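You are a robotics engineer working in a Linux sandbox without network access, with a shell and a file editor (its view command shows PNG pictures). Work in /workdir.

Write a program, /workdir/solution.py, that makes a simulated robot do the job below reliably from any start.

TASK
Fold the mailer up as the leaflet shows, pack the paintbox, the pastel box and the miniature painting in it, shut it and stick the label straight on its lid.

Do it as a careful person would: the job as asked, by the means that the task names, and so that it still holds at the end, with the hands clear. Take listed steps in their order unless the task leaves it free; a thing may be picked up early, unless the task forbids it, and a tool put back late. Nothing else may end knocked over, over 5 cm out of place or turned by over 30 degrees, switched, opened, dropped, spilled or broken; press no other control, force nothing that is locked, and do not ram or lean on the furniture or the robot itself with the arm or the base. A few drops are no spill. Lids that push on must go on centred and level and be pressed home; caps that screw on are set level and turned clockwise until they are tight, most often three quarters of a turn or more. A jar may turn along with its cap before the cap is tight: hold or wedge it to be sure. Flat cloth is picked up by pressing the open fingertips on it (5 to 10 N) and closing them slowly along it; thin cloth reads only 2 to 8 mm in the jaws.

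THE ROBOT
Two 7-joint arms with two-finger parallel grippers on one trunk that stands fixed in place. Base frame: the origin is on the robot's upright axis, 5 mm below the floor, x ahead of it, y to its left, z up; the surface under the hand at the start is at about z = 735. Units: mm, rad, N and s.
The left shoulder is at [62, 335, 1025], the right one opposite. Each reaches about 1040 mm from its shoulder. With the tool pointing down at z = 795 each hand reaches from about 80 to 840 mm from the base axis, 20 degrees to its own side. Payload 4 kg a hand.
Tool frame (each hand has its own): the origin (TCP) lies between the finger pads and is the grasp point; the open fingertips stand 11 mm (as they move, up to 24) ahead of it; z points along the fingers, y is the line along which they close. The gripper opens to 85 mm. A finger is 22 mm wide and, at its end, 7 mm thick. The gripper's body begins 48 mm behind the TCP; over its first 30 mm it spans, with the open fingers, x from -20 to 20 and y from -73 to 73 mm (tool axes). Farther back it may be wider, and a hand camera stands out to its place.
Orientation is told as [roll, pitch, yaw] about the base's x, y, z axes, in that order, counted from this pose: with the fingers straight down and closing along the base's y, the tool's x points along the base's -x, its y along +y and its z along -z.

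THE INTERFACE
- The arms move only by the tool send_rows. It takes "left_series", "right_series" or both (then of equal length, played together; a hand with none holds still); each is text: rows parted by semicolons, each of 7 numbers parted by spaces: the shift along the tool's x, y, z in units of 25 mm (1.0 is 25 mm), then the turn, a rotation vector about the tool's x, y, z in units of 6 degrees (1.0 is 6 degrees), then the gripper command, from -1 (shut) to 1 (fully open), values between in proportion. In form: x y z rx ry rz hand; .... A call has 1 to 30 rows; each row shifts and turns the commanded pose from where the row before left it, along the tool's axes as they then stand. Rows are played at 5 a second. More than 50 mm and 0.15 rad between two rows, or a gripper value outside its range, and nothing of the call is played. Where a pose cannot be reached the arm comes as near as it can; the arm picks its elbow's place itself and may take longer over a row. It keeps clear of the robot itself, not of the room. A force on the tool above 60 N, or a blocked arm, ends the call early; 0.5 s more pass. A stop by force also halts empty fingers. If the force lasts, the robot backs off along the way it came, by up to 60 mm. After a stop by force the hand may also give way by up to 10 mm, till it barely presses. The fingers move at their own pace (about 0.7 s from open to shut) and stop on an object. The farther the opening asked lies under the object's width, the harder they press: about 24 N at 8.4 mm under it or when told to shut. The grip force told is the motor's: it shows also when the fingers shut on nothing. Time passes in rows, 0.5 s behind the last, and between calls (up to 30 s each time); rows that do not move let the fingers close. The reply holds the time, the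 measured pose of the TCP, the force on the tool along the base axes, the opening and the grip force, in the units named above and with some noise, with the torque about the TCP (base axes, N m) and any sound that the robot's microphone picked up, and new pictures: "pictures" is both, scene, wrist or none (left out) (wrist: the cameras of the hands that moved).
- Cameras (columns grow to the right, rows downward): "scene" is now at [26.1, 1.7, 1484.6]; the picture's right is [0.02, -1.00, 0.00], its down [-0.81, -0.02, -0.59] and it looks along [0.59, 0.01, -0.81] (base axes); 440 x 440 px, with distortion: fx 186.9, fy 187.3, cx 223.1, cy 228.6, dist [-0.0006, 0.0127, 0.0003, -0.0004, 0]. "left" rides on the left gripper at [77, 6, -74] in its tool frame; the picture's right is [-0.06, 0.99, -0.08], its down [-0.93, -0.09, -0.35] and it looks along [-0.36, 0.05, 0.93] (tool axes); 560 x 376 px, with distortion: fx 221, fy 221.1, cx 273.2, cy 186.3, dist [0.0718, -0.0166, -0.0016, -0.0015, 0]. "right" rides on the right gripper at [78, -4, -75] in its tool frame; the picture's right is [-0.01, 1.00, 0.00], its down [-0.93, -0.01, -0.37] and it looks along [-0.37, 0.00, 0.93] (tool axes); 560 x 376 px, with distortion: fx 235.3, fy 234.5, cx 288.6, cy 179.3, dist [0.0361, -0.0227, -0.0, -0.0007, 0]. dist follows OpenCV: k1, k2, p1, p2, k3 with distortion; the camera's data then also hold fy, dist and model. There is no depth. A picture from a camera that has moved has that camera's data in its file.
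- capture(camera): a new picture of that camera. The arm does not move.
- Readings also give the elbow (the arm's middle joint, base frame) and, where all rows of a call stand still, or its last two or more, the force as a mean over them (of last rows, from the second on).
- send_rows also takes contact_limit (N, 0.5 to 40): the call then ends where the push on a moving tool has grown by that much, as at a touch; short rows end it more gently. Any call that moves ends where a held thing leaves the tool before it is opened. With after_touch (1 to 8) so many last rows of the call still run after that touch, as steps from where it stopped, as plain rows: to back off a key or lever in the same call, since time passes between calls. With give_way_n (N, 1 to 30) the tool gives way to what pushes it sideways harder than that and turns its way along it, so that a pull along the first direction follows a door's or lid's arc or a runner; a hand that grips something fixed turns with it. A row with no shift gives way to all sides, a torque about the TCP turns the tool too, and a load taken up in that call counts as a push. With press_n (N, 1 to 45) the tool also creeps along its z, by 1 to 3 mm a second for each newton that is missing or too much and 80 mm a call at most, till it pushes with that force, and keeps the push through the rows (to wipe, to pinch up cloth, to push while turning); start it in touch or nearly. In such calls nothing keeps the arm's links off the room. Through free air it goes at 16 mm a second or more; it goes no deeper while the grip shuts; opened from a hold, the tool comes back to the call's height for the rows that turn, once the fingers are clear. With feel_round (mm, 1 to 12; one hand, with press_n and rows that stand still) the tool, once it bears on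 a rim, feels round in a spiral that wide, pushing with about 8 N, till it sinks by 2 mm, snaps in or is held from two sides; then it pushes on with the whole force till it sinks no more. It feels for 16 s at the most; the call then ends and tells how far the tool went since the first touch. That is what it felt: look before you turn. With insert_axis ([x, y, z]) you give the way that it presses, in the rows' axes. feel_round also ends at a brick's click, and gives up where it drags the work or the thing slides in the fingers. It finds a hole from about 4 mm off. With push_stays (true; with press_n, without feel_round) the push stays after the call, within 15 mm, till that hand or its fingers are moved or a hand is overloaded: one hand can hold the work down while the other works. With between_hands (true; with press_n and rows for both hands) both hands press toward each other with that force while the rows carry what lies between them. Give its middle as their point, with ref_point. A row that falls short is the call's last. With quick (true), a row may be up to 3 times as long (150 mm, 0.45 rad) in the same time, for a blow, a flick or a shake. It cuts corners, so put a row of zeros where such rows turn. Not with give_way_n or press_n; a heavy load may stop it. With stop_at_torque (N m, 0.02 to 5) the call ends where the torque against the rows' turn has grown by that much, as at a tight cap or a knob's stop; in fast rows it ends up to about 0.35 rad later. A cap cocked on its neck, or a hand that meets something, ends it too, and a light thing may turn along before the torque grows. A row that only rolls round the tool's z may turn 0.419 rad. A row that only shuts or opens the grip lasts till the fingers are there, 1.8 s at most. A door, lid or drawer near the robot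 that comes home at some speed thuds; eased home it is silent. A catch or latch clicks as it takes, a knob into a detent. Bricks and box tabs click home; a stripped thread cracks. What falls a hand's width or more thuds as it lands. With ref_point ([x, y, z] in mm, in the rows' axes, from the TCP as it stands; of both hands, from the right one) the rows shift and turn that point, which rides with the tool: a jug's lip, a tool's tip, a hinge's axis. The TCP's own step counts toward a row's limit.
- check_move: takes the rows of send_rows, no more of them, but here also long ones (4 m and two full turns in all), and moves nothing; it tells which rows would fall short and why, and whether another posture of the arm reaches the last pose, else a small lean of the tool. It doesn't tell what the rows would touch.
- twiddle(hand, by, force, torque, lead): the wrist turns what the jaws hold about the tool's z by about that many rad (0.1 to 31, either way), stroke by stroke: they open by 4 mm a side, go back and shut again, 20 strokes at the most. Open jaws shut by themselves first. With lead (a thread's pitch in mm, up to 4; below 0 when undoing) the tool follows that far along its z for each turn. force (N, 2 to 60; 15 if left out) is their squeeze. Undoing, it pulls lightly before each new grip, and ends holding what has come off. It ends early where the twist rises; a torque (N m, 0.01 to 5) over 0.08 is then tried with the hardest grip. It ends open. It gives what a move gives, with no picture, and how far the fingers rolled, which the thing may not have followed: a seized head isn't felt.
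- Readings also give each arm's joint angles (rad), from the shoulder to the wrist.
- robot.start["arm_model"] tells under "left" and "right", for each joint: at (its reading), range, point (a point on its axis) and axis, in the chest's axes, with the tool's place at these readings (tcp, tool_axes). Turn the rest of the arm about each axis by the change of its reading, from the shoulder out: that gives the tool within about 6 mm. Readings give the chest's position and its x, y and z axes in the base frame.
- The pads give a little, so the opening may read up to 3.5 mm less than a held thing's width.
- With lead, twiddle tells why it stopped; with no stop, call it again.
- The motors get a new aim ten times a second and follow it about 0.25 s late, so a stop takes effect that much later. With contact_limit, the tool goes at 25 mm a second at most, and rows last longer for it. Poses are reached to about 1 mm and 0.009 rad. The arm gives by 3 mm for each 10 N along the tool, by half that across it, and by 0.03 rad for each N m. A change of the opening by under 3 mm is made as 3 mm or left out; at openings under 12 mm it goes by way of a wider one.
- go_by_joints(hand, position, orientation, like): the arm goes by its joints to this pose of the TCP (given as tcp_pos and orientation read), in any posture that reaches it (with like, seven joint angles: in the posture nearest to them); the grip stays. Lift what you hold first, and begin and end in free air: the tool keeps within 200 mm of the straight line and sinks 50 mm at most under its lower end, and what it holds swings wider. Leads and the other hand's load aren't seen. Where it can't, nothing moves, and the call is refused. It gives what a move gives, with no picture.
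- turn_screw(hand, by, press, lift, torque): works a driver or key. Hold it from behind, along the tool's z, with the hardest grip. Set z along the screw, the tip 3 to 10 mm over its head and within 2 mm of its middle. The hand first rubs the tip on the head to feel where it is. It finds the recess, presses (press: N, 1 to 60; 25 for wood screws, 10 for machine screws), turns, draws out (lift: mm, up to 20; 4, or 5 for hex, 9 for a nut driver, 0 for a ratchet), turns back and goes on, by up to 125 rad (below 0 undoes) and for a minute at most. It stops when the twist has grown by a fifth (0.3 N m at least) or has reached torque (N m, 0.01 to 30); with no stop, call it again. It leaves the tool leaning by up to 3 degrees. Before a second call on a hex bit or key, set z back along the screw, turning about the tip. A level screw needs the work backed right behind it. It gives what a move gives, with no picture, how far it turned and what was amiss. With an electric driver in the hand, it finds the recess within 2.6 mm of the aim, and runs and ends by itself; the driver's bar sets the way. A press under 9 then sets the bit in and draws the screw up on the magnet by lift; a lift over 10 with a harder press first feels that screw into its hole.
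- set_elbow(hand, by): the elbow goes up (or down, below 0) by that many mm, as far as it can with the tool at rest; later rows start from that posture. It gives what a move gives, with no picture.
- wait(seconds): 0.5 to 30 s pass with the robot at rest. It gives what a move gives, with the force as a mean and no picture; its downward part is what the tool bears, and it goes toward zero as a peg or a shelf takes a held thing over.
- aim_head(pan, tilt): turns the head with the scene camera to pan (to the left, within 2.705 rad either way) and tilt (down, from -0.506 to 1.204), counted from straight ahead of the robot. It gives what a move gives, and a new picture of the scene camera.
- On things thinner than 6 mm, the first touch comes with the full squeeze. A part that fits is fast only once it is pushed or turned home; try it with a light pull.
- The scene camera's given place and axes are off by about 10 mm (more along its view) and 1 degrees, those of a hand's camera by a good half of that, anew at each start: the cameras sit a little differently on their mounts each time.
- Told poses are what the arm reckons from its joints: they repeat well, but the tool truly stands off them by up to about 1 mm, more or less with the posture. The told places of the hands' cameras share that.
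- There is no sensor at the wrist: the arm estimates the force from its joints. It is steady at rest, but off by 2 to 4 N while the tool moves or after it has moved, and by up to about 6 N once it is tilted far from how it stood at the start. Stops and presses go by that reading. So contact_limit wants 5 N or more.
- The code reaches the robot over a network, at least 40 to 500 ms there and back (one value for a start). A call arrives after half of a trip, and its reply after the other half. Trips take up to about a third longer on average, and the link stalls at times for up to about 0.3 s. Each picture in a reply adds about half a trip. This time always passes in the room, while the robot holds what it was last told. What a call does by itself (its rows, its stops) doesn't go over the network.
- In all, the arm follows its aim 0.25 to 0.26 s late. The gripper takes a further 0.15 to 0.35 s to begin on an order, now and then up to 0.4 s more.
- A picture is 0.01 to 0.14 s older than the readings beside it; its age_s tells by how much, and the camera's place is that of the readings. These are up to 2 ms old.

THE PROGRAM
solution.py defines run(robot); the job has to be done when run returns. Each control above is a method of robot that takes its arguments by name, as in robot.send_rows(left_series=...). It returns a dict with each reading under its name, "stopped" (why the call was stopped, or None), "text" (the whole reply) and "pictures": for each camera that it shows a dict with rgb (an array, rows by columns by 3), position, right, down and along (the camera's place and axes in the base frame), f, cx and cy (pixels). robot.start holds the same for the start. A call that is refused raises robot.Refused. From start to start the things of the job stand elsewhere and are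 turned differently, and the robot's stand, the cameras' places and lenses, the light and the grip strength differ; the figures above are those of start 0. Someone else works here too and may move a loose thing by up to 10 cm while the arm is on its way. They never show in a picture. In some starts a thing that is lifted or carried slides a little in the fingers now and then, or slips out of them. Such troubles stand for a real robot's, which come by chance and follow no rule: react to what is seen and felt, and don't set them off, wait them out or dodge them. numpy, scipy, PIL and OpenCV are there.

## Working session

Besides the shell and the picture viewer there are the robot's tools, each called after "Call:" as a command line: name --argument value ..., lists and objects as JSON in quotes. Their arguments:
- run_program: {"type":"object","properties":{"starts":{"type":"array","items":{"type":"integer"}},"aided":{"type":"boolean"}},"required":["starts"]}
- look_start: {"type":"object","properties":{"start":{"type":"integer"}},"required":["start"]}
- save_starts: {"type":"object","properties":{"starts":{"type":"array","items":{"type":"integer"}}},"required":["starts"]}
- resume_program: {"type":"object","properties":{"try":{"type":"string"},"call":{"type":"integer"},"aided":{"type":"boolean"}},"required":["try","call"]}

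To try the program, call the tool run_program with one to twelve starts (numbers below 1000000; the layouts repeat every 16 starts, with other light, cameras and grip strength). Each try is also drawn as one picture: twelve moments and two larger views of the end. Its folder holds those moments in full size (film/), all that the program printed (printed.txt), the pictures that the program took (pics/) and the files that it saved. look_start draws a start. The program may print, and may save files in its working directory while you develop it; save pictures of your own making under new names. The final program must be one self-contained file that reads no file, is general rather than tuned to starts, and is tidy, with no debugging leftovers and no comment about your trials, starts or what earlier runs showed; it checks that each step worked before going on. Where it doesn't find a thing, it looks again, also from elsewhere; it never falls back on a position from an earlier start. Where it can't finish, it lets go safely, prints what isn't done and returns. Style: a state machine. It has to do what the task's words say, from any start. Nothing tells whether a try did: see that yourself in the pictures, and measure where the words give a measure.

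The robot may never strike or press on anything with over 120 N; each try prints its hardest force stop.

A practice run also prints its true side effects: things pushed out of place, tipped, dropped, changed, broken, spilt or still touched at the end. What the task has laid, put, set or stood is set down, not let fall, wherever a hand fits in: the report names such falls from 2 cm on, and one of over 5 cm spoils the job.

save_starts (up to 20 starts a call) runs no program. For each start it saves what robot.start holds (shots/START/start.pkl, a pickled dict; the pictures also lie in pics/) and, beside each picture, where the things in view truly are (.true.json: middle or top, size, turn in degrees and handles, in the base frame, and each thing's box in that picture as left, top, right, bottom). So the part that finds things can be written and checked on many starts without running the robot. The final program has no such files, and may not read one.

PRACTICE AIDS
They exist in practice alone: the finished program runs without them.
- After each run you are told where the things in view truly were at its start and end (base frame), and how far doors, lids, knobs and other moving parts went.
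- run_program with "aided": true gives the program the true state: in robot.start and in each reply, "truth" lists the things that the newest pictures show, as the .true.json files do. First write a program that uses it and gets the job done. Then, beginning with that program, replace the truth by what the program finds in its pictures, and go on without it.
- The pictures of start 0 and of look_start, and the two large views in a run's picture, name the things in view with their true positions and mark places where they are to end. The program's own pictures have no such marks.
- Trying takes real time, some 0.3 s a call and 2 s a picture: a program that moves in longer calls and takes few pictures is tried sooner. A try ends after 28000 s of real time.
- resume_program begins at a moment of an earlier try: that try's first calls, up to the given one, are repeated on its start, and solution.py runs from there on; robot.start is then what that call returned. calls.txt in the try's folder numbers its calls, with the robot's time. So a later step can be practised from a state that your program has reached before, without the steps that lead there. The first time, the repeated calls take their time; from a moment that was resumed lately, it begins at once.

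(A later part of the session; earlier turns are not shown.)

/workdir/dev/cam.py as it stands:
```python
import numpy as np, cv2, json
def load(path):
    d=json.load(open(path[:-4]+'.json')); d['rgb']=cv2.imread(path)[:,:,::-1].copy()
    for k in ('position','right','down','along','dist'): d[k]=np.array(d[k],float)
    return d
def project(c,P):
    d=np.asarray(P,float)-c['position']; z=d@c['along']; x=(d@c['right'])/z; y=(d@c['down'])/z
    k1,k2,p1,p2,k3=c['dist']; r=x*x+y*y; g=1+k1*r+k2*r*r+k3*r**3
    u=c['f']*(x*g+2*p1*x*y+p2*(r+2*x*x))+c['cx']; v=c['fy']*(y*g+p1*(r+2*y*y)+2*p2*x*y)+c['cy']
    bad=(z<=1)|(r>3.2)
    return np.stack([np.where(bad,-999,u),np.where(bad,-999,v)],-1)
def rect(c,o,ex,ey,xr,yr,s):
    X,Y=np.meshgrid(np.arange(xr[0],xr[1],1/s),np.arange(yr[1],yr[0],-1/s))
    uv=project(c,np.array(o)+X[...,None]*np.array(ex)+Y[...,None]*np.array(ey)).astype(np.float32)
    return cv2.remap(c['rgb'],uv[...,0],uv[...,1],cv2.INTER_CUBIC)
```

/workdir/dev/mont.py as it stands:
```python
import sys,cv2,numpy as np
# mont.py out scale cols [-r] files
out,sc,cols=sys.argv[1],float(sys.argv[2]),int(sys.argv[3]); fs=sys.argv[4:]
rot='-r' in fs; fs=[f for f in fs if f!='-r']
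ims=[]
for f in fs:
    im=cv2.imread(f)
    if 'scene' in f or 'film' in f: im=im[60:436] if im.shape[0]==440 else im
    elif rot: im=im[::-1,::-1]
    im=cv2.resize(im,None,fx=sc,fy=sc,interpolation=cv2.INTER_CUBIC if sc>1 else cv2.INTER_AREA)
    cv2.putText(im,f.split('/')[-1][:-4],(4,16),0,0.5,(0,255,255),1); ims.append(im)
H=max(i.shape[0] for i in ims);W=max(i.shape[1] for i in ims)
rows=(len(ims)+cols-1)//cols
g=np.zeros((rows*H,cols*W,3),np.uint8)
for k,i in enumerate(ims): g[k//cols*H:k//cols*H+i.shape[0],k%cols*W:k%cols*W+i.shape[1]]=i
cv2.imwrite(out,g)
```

View /tmp/m.png

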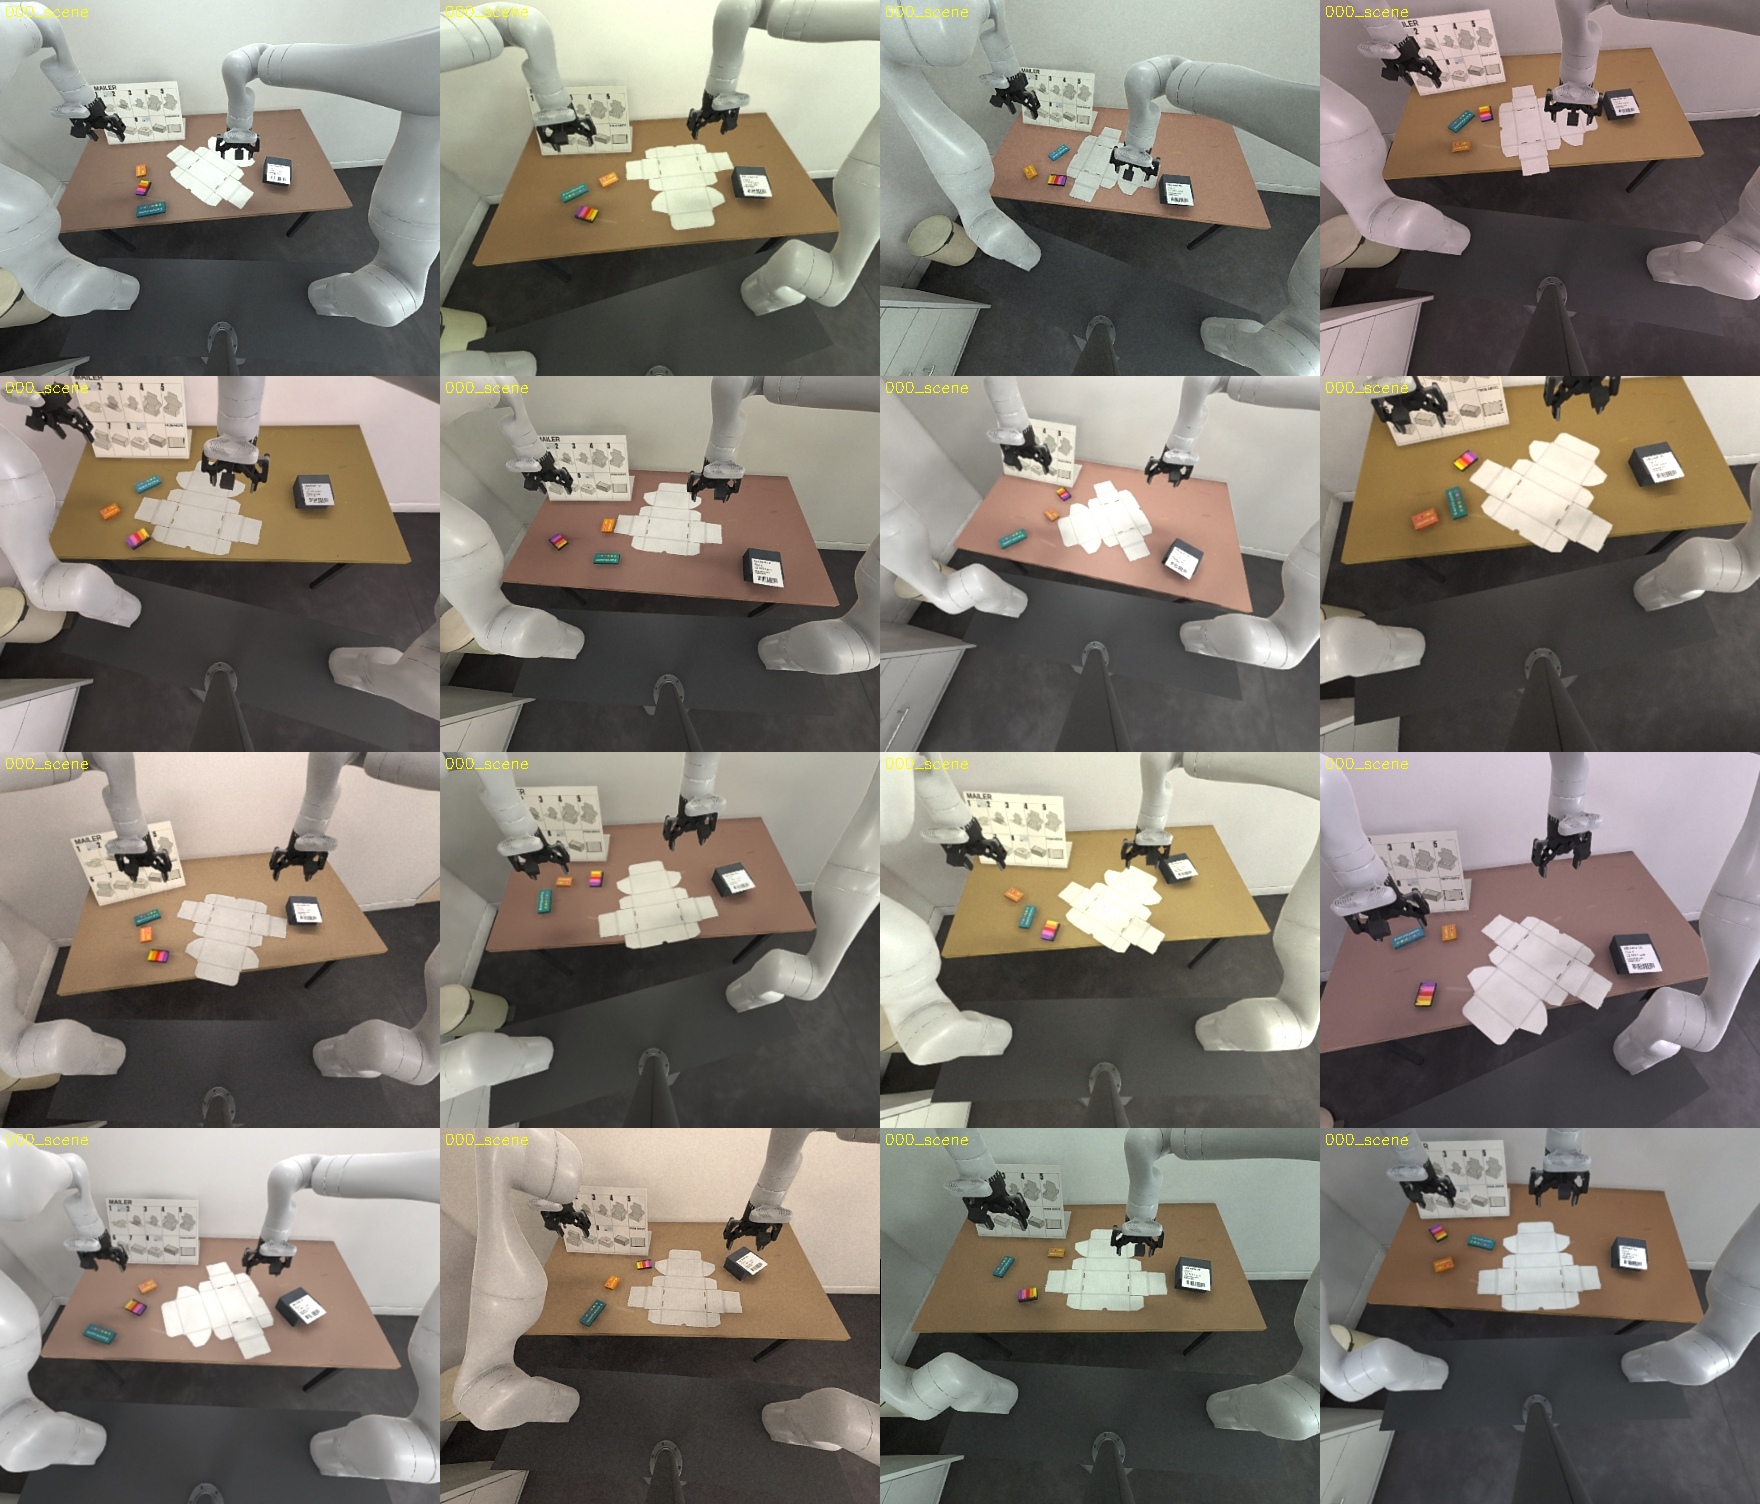

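```bash
cd /workdir && for r in 020 026 030 032 033 040 042 043 045 046 052; do echo $r $(ls runs/${r}_start15/pics | grep png | tr '\n' ' '); done; python3 dev/mont.py /tmp/m.png 1 3 $(ls runs/020_start15/pics/*.png | sed -n '1p;3p;$p') $(ls runs/032_start15/pics/*.png | sed -n '1p;$p') $(ls runs/040_start15/pics/*.png | sed -n '$p') $(ls runs/043_start15/pics/*.png | sed -n '$p') $(ls runs/046_start15/pics/*.png | sed -n '1p')  $(ls runs/052_start15/pics/*.png | sed -n '1,4p')
```

```text
020 014_right.png 018_right.png 023_right.png 025_right.png 028_right.png 031_right.png 033_right.png 034_scene.png
026 097_scene.png 098_left.png 103_left.png 105_left.png 107_left.png 109_left.png 113_left.png
030 081_left.png 082_left.png 086_left.png 088_left.png 091_left.png 101_left.png 105_left.png 106_right.png
032 119_right.png 120_right.png 122_right.png 124_right.png 126_right.png 129_right.png 131_right.png 133_right.png 137_right.png 139_right.png 141_right.png 144_right.png 146_right.png 148_right.png 150_right.png 154_right.png
033 156_right.png 157_right.png 161_right.png 164_right.png 166_right.png 168_right.png 170_right.png 173_right.png 175_right.png 177_right.png 179_right.png 181_right.png 184_right.png 186_right.png 188_right.png
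040 262_left.png 265_left.png 267_left.png 269_left.png 271_left.png 273_left.png 275_left.png 277_left.png 280_left.png 282_left.png
042 318_left.png 320_left.png 323_left.png 326_scene.png 331_right.png 333_right.png 337_right.png 345_left.png 347_left.png 351_left.png 355_scene.png
043 353_left.png 355_left.png 357_left.png 359_left.png 361_left.png 367_left.png 371_scene.png
045 382_right.png 384_right.png 386_right.png 388_right.png 390_right.png 392_right.png 394_right.png 398_right.png 400_scene.png
046 402_scene.png 403_scene.png 406_right.png
052 148_right.png 153_right.png 156_right.png 158_right.png 160_scene.png 163_scene.png
```

View /tmp/m.png

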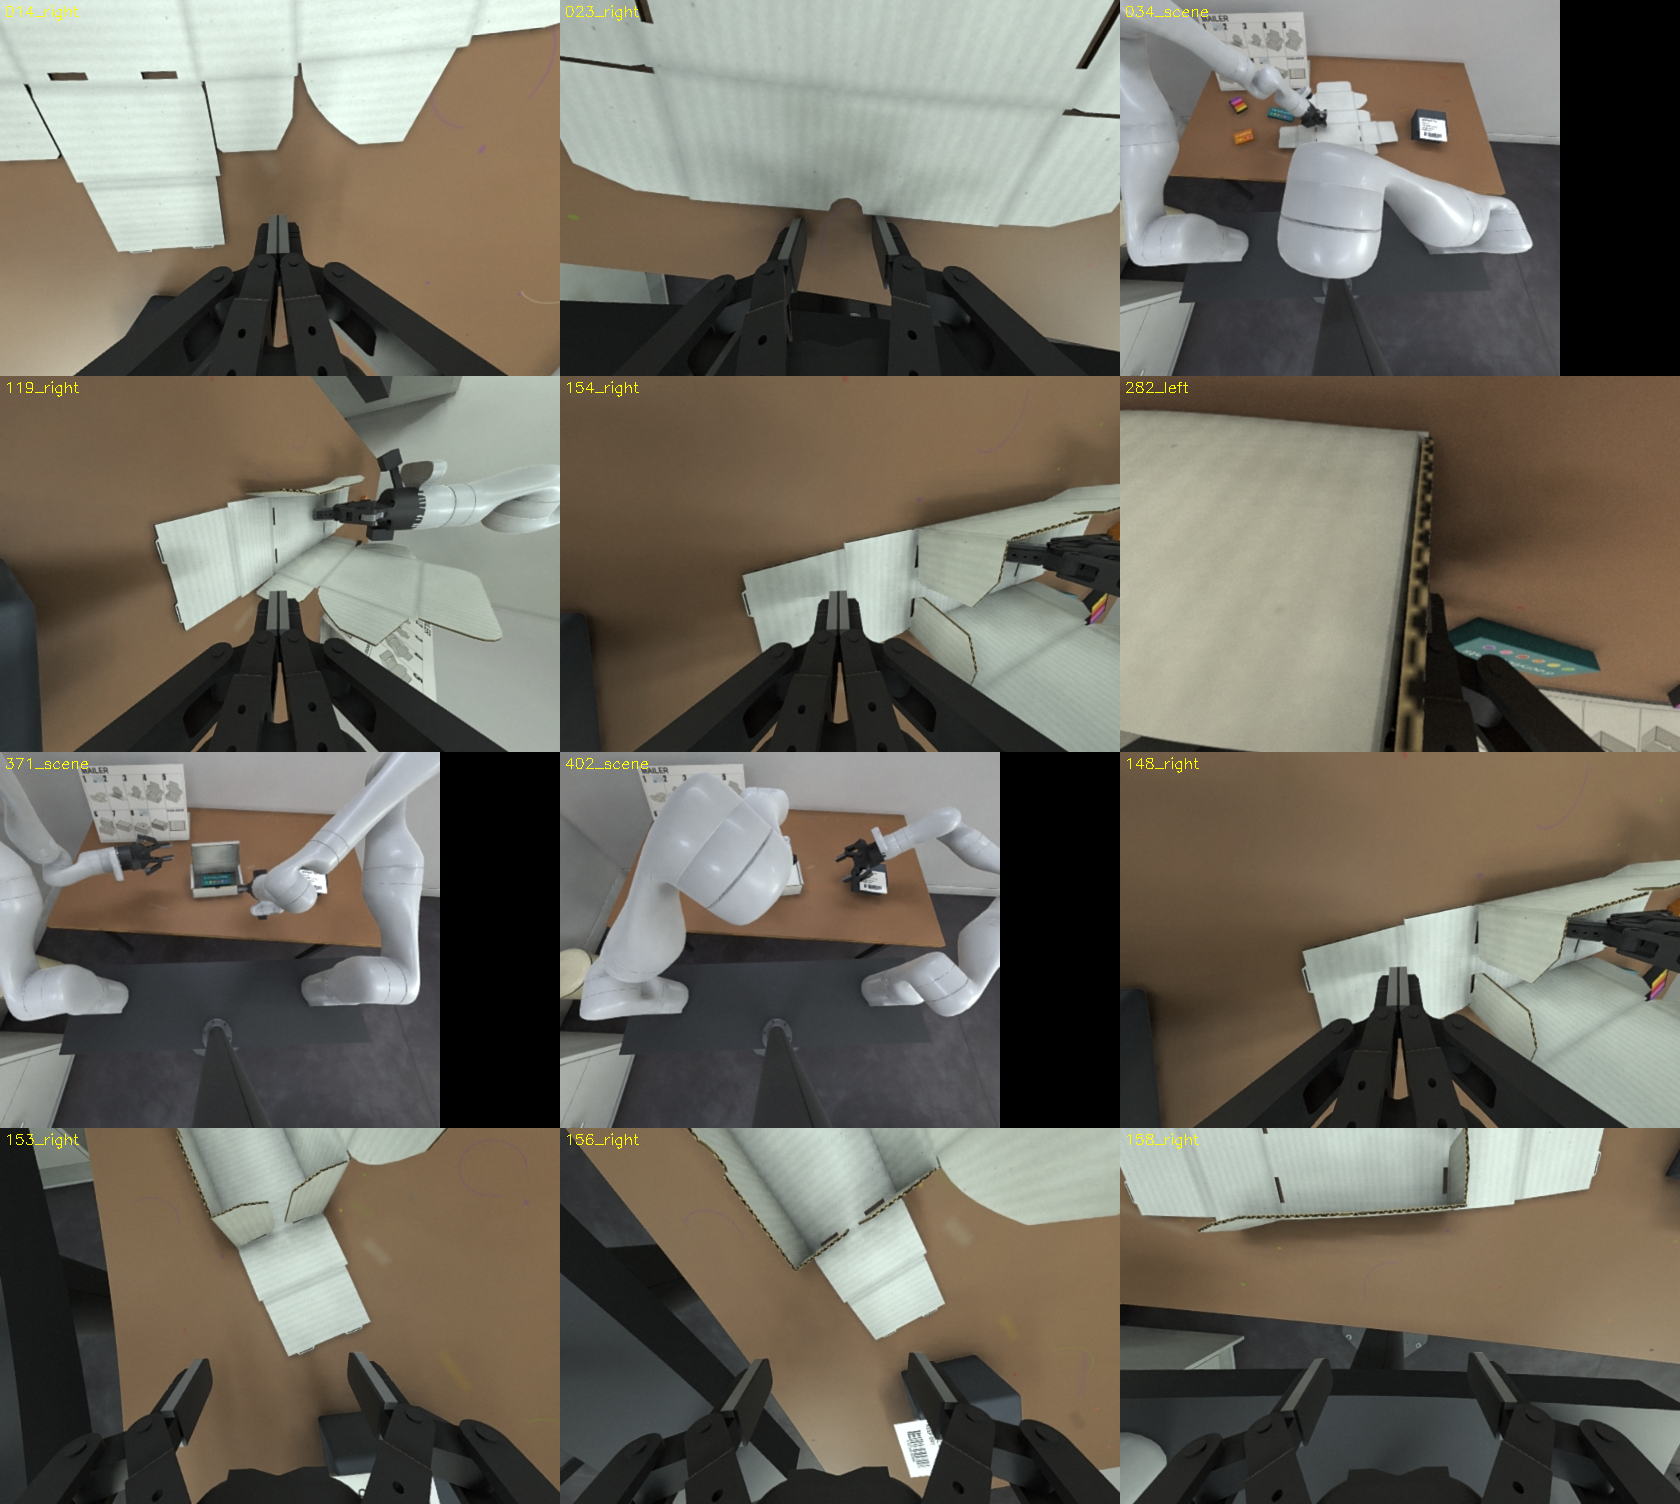

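```bash
cd /workdir && cat runs/*/log.txt runs/*/printed.txt 2>/dev/null | grep -E "^ +# |stopped|heard|reach" | sed -E 's/[0-9]+(\.[0-9]+)?/N/g' | cut -c1-520 | sort | uniq -c | sort -rn | head -30; tail -22 runs/052_start15/solution.py; cat runs/052_start15/log.txt | cut -c1-600 | head -30; head -c 600 runs/052_start15/calls.txt; tail -8 runs/052_start15/calls.txt | cut -c1-300
```

```text
     13    # N ['right hand out of reach, approached as far as the arm can: row N (row N: joint N, N at its end (N is at the shoulder); short by N mm and N rad)']
     10    # N ['stops so far: N, the hardest at N N']
      8    # N ['right hand out of reach, approached as far as the arm can: row N (row N: joint N at its end (N is at the shoulder); short by N mm and N rad)']
      2    # N ['stopped in row N (right hand): the held thing left the tool; the commanded pose is now the measured one']
      2    # N ['stopped in row N (left hand): the held thing left the tool; the commanded pose is now the measured one']
      2    # N ['stopped in row N (left hand): the force on the tool passed its limit at N N (the readings are from after the stop); the commanded pose is now the measured one']
      2    # N ['heard: click, click']
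      2    # N ["stopped in row N (right hand): the force on the tool changed by as much as was asked; the commanded pose now lies on the row's line, as far along as the tool got"]
      2    # N ["stopped in row N (left hand): the force on the tool changed by as much as was asked; the commanded pose now lies on the row's line, as far along as the tool got"]
      1 {'stopped': None, 'text': 'right hand would fall short: row N (row N: joint N at its end (N is at the shoulder); short by N mm and N rad; no clear posture reaches the last pose from here)', 'right hand would fall short': 'row N (row N: joint N at its end (N is at the shoulder); short by N mm and N rad; no clear posture reaches the last pose from here)', 'truth': [{'name': 'mailer', 'centre': [N, -N, N], 'size': [N, N, N], 'yaw': -N, 'tilt': N, 'foot_top_z': [N, N]}, {'name': 'paintbox', 'centre': [N, N, N], 'size':
      1 touch N [N, -N, N] [-N, N, N] [-N, -N, N] N stopped in row N (right hand): the force on the tool changed by as much as was asked; the commanded pose now lies on the row's line, as far along as the tool got
      1 stopped stopped in row N (right hand): the force on the tool changed by as much as was asked; the commanded pose now lies on the row's line, as far along as the tool got
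      1 stopped in row N (right hand): the force on the tool changed by as much as was asked; the commanded pose now lies on the row's line, as far along as the tool got
      1 dict_keys(['stopped', 'text', 'taken', 'truth', 'pictures'])
      1    # N ['stops so far: N, the hardest at N N', 'stopped in row N (left hand): the force on the tool passed its limit at N N (the readings are from after the stop); the commanded pose is now the measured one']
      1    # N ['stopped in row N (left hand): the arm was blocked; the commanded pose is now the measured one']
      1    # N ["left hand out of reach, approached as far as the arm can: row N (row N: the arm would meet the robot's body; short by N mm and N rad)"]
    b.do(h,[lidpose(s,62,35,55),lidpose(s,62,20,70),lidpose(s,64,10,70)],step=6,settle=1); b.show('open',h,o)
    b.do(h,[lidpose(s,a,10,70) for a in (70,76,82,86,91)],step=5,settle=1); b.show('down',h,o)
    b.by(h,b.comp(h)@V(0,0,-15),step=2,settle=2); b.show('press',h,o); wait(b,10)
    b.by(h,Z*60,step=5,settle=2); b.show('up',h,o)
def labeltool(psi,pitch,cam=1):
    """approach from the left for psi>0"""
    d=V(sind(psi),cosd(psi),0)
    return rot(X,-pitch)@frame(d,cam*np.cross(d,Z))
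def run(robot):
    b=Bot(robot); b.all=True
    b.by('left',V(0,0,30),step=15); b.by('left',V(-150,-60,150)); b.by('right',V(30,0,120))
    for p,R in ((V(230,-60,110),rot(Z,-20)@rot(Y,30)@frame(-Z,-X)),(V(150,-60,150),rot(Z,-30)@rot(Y,0)@frame(-Z,-X)),(V(30,-170,150),rot(X,5)@frame(-Z,Y))):
        b.do('right',T(p,R,85),settle=2); b.show('v','right','right')
    b.do('right',T(V(300,-100,200),frame(-Z,-X),85)); b.snap('scene')
    import time
    for h in ('right',):
        p,R,g=b.cmd[h]; q=np.array(b.last[h+'_joint angles']); log(q.round(2).tolist())
        for like in (q+V(-.5,.2,-.5,0,.5,0,0),V(q[0],q[1],q[2],q[3],q[4]-np.pi*np.sign(q[4]),-q[5],q[6]-np.pi*np.sign(q[6]))):
            try:
                r=robot.go_by_joints(hand=h,position=p.tolist(),orientation=R2ori(R).tolist(),like=like.tolist()); log(like.round(2).tolist(),r['text'])
            except robot.Refused as e: log('refused',e)
    r=robot.aim_head(pan=0,tilt=1.2); log(r['text'])
v #124 t241 r tip[232.3 -59.7 109. ] err[ 2.3  0.4 -1.1] F[-0.4  0.9 -0.3] g85.1
     LFE=-10.4 LIW=0.3 LLW=0.0 RBE=88.9 RFE=90.4 RIW=-0.0 RLW=0.0 ROW=0.0 RWT=0.0 | [-3 -4  2] -85 0
v #126 t243 r tip[152.  -60.2 149.1] err[ 2.1 -0.2 -1. ] F[-0.2  1.3 -0. ] g85.1
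     FW=82.9 LFE=-10.4 LIW=0.3 LLW=0.0 RBE=88.9 RFE=90.4 RIW=-0.0 RLW=0.0 ROW=0.0 RWT=0.0 | [-3 -4  2] -85 0
v #128 t246 r tip[  31.9 -170.3  149.3] err[ 1.9 -0.3 -0.7] F[-1.   2.4  0.2] g85.1
     FW=82.9 LBE=-8.4 LFE=-10.4 LIW=0.3 LLW=0.0 LOW=0.0 LWT=0.0 L=1.0 RBE=88.9 RFE=90.4 | [-3 -4  2] -85 0
[-0.9, 0.48, -1.24, 2.0, 0.52, 1.05, 1.06]
[-1.4, 0.68, -1.74, 2.0, 1.02, 1.05, 1.06] t: 251.6
left_tcp_pos: [381.2, 174.4, 914.1]
left_orientation: [-0.522, 0.0, 0.07]
left_force: [-0.2, -0.9, -2.5]
left_wrist_torque: [-0.19, -0.01, -0.06]
left_opening: 0.0
left_gripper_force: 16.1
left_joint angles: [-0.923, 0.859, -1.513, 2.168, 0.66, 0.693, 2.171]
left_elbow: [240.9, 588.1, 1304.0]
right_tcp_pos: [392.5, -324.5, 936.7]
right_orientation: [-0.005, 0.002, -1.499]
right_force: [0.6, 0.7, 0.7]
right_wrist_torque: [-0.03, -0.03, -0.09]
right_opening: 85.1
right_gripper_force: 0.0
right_joint angles: [-0.948, 0.635, -1.447, 1.993, 0.689, 1.164, 0.853]
right_elbow: [193.8, -535.0, 1367.1]
chest position: [0.1, -0.1, 1024.7]
chest axes: [[1.0, 0.0, 0.0], [0.0, 1.0, 0.0], [0.0, 0.0, 1.0]]
head pan, tilt: [-0.04, 1.096]
[-0.9, 0.48, -1.24, 2.0, -2.62, -1.05, -2.08] t: 262.3
left_tcp_pos: [381.2, 174.4, 914.1]
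left_orientation: [-0.522, 0.0, 0.07]
1 3.8 s send_rows
2 5.3 s send_rows
3 7.2 s send_rows
4 9.6 s send_rows
5 11.3 s send_rows
6 11.5 s capture
7 14.2 s send_rows
8 16.3 s send_rows
9 17.4 s send_rows
10 20.8 s send_rows
11 23.5 s send_rows
12 27.2 s send_rows
13 29.1 s send_rows
14 31.0 s send_rows
15 33.2 s send_rows
16 35.3 s send_rows
17 40.2 s send_rows
18 42.0 s send_rows
19 44.9 s send_rows
20 45.1 s capture
21 48.2 s send_rows
22 48.4 s capture
23 50.1 s send_rows
24 50.3 s capture
25 53.8 s send_rows
26 56.5 s send_rows
27 61.9 s send_rows
28 63.7 s send_rows
29 65.6 s send_rows
30 65.8 s capture
31 68.8 s send_rows
32 126 243.3 s capture
127 246.2 s send_rows
128 246.4 s capture
129 249.7 s send_rows
130 249.9 s capture
131 251.6 s go_by_joints
132 262.3 s go_by_joints
133 263.6 s aim_head
```

```bash
mkdir -p /workdir/dev/src && cd /workdir/dev/src && cat > a_geometry.py <<'E'
"""Fold a mailer from its flat blank, pack three things in it, shut it and label it.

Lengths are in mm, forces in N, joint angles in rad and all other angles in degrees.
The mailer's frame lies on the table under the middle of its base, with y toward the lid.
A side is +1 (right) or -1 (left), for the hands and for the mailer alike.
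"""
from enum import Enum, auto
from functools import lru_cache
from itertools import pairwise, product
from typing import NamedTuple

import cv2
import numpy as np
from scipy import ndimage
from scipy.optimize import least_squares
from scipy.spatial.transform import Rotation

RIGHT, LEFT = 1, -1
SIDES = (RIGHT, LEFT)


class Trouble(Exception):
    """A step did not work out."""


# ---------------------------------------------------------------- geometry

X, Y, Z = np.eye(3)


def vec(*values):
    return np.array(values, float)


def sind(angle):
    return np.sin(np.radians(angle))


def cosd(angle):
    return np.cos(np.radians(angle))


def wrapped(angle, period=360):
    return (angle + period / 2) % period - period / 2


def length(v):
    return np.linalg.norm(v, axis=-1)


def unit(v):
    return v / np.linalg.norm(v, axis=-1, keepdims=True)


def turn(axis, angle):
    x, y, z = unit(axis)
    cross = np.array([[0, -z, y], [z, 0, -x], [-y, x, 0]])
    return np.eye(3) + sind(angle) * cross + (1 - cosd(angle)) * cross @ cross


def rotation_vector(R):
    axis = np.stack([R[..., 2, 1] - R[..., 1, 2], R[..., 0, 2] - R[..., 2, 0], R[..., 1, 0] - R[..., 0, 1]], -1) / 2
    sine = length(axis) + 1e-12
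    return axis * (np.arctan2(sine, (np.trace(R, axis1=-2, axis2=-1) - 1) / 2) / sine)[..., None]


def tool_axes(along, across):
    """Axes of a tool whose fingers point along one direction, with its camera toward the other."""
    z = unit(along)
    x = unit(across - z * (across @ z))
    return np.column_stack([x, np.cross(z, x), z])


def tip_lead(opening):
    """How far the fingertips stand ahead of the TCP."""
    return np.sqrt(57.5 ** 2 - (opening / 2 - 5.7) ** 2) - 33.2


class Pose(NamedTuple):
    """A hand's TCP, tool axes and opening."""
    p: np.ndarray
    R: np.ndarray
    g: float

    @property
    def tip(self):
        return self.p + self.R[:, 2] * tip_lead(self.g)

    @property
    def lowest(self):
        return self.tip[2] - 11 * abs(self.R[2, 0]) - (self.g / 2 + 5.5) * abs(self.R[2, 1])

    def moved(self, *shift):
        return self._replace(p=self.p + np.ravel(shift))

    def raised(self, height):
        return self.moved(0, 0, height)

    def resting(self, height):
        return self.raised(height - self.lowest)

    def backed(self, distance):
        return self.moved(-distance * self.R[:, 2])

    def opened(self, opening):
        return self._replace(g=opening)

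    def swung(self, centre, R):
        return Pose(centre + R @ (self.p - centre), R @ self.R, self.g)


def tip_at(point, R, opening, offset=(0, 0, 0)):
    """The pose that has the middle of its fingertips, plus an offset in tool axes, at a point."""
    return Pose(vec(*point) - R @ (Z * tip_lead(opening) + offset), R, opening)


def steps_between(a, b, stride, swing):
    angle = Rotation.from_matrix(a.R.T @ b.R).magnitude()
    return int(max(1, np.ceil(length(b.p - a.p) / stride), np.ceil(angle / swing)))


def between(a, b, steps):
    shares = np.arange(1, steps + 1) / steps
    turns = Rotation.from_rotvec(np.outer(shares, Rotation.from_matrix(a.R.T @ b.R).as_rotvec())).as_matrix()
    return [Pose(a.p + (b.p - a.p) * u, a.R @ S, a.g + (b.g - a.g) * u) for u, S in zip(shares, turns)]


def filled_in(path, stride=45, swing=0.14):
    return path[:1] + [pose for a, b in pairwise(path) for pose in between(a, b, steps_between(a, b, stride, swing))]


class Frame(NamedTuple):
    o: np.ndarray
    R: np.ndarray

    @property
    def yaw(self):
        return np.degrees(np.arctan2(self.R[1, 0], self.R[0, 0]))

    def point(self, local):
        return self.o + np.asarray(local) @ self.R.T

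    def local(self, point):
        return (point - self.o) @ self.R

    def times(self, inner):
        return Frame(self.point(inner.o), self.R @ inner.R)

    def pose(self, local):
        return Pose(self.point(local.p), self.R @ local.R, local.g)

    def path(self, poses):
        return [self.pose(pose) for pose in poses]


def level_frame(x, y, z, yaw):
    return Frame(vec(x, y, z), turn(Z, yaw))


class Block(NamedTuple):
    """A box-shaped obstacle, by two opposite corners in a frame."""
    frame: Frame
    low: tuple
    high: tuple


def clearance(centres, radii, blocks):
    """The gap from each ball to the nearest block."""
    gaps = np.full(centres.shape[:-1], np.inf)
    for frame, low, high in blocks:
        local = frame.local(centres)
        beyond = np.maximum(local - high, low - local)
        gaps = np.minimum(gaps, length(np.maximum(beyond, 0)) + np.minimum(beyond.max(-1), 0))
    return gaps - radii


E
cd /workdir && python3 - <<'E'
import json
for i in range(16):
    T={t['name']:t for c in ('left','right','scene') for t in json.load(open(f'shots/{i}/pics/000_{c}.true.json'))['things']}
    print(i,*[f"{n[:9]}{[round(v) for v in T[n]['centre'][:2]]}@{T[n]['yaw']:.0f}" for n in T if 'yaw' in T[n] and 'centre' in T[n] and n!='label'],T['mailer']['foot_top_z'][0])
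E
python3 - <<'E'
import sys; sys.path.insert(0,'/workdir/dev')
from cam import *
ims=[]
for i in range(16):
    c=load(f'/workdir/shots/{i+16}/pics/000_scene.png')
    ims.append(rect(c,(0,0,735),(0,-1,0),(1,0,0),(-1000,1000),(100,1250),0.22))
cv2.imwrite('/tmp/m.png',np.vstack([np.hstack(ims[k:k+4]) for k in range(0,16,4)])[:,:,::-1])
E
```

```text
0 mailer[557, 91]@-127 paintbox[356, 318]@103 pastel bo[559, 418]@17 miniature[462, 380]@172 label fee[546, -245]@-100 735.0
1 mailer[604, -268]@83 paintbox[571, 197]@-72 pastel bo[598, 55]@107 miniature[460, 154]@58 label fee[413, -507]@-107 723.0
2 mailer[590, 252]@-180 paintbox[557, 462]@157 pastel bo[395, 534]@-127 miniature[398, 388]@-76 label fee[511, -134]@-75 731.0
3 mailer[561, 174]@-163 paintbox[544, 476]@152 pastel bo[413, 433]@105 miniature[598, 377]@-157 722.0
4 mailer[439, 205]@-91 paintbox[556, 453]@136 pastel bo[394, 545]@140 miniature[306, 395]@142 leaflet[791, 553]@-78 720.0
5 mailer[535, 22]@-95 paintbox[368, 270]@91 pastel bo[536, 298]@-179 miniature[442, 503]@52 leaflet[791, 429]@-88 737.0
6 mailer[544, -17]@30 paintbox[325, 456]@131 pastel bo[488, 319]@54 miniature[631, 293]@-132 label fee[344, -303]@-116 721.0
7 mailer[411, -88]@-134 paintbox[462, 171]@9 pastel bo[421, 272]@104 miniature[624, 126]@-55 728.0
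8 mailer[593, -53]@77 paintbox[591, 326]@116 pastel bo[499, 313]@12 miniature[400, 242]@-96 label fee[605, -366]@-92 728.0
9 mailer[438, -150]@-93 paintbox[631, 302]@-5 pastel bo[715, 213]@-106 miniature[696, 71]@165 731.0
10 mailer[509, -21]@-126 paintbox[496, 319]@173 pastel bo[610, 398]@58 miniature[427, 216]@166 724.0
11 mailer[428, -232]@30 paintbox[681, 187]@-80 pastel bo[644, 45]@-7 miniature[436, 155]@-22 740.0
12 mailer[565, -97]@19 paintbox[393, 423]@73 pastel bo[631, 289]@127 miniature[520, 314]@-115 label fee[527, -351]@-59 723.0
13 mailer[481, -44]@-90 paintbox[386, 335]@157 pastel bo[543, 290]@163 miniature[665, 156]@-76 leaflet[825, 358]@-90 label fee[673, -314]@-49 728.0
14 mailer[499, 38]@-89 paintbox[554, 481]@165 pastel bo[639, 267]@90 miniature[419, 342]@105 label fee[523, -304]@-98 729.0
15 mailer[397, -26]@-89 paintbox[585, 221]@-107 pastel bo[474, 366]@-70 miniature[643, 422]@37 leaflet[837, 313]@-89 726.0
```

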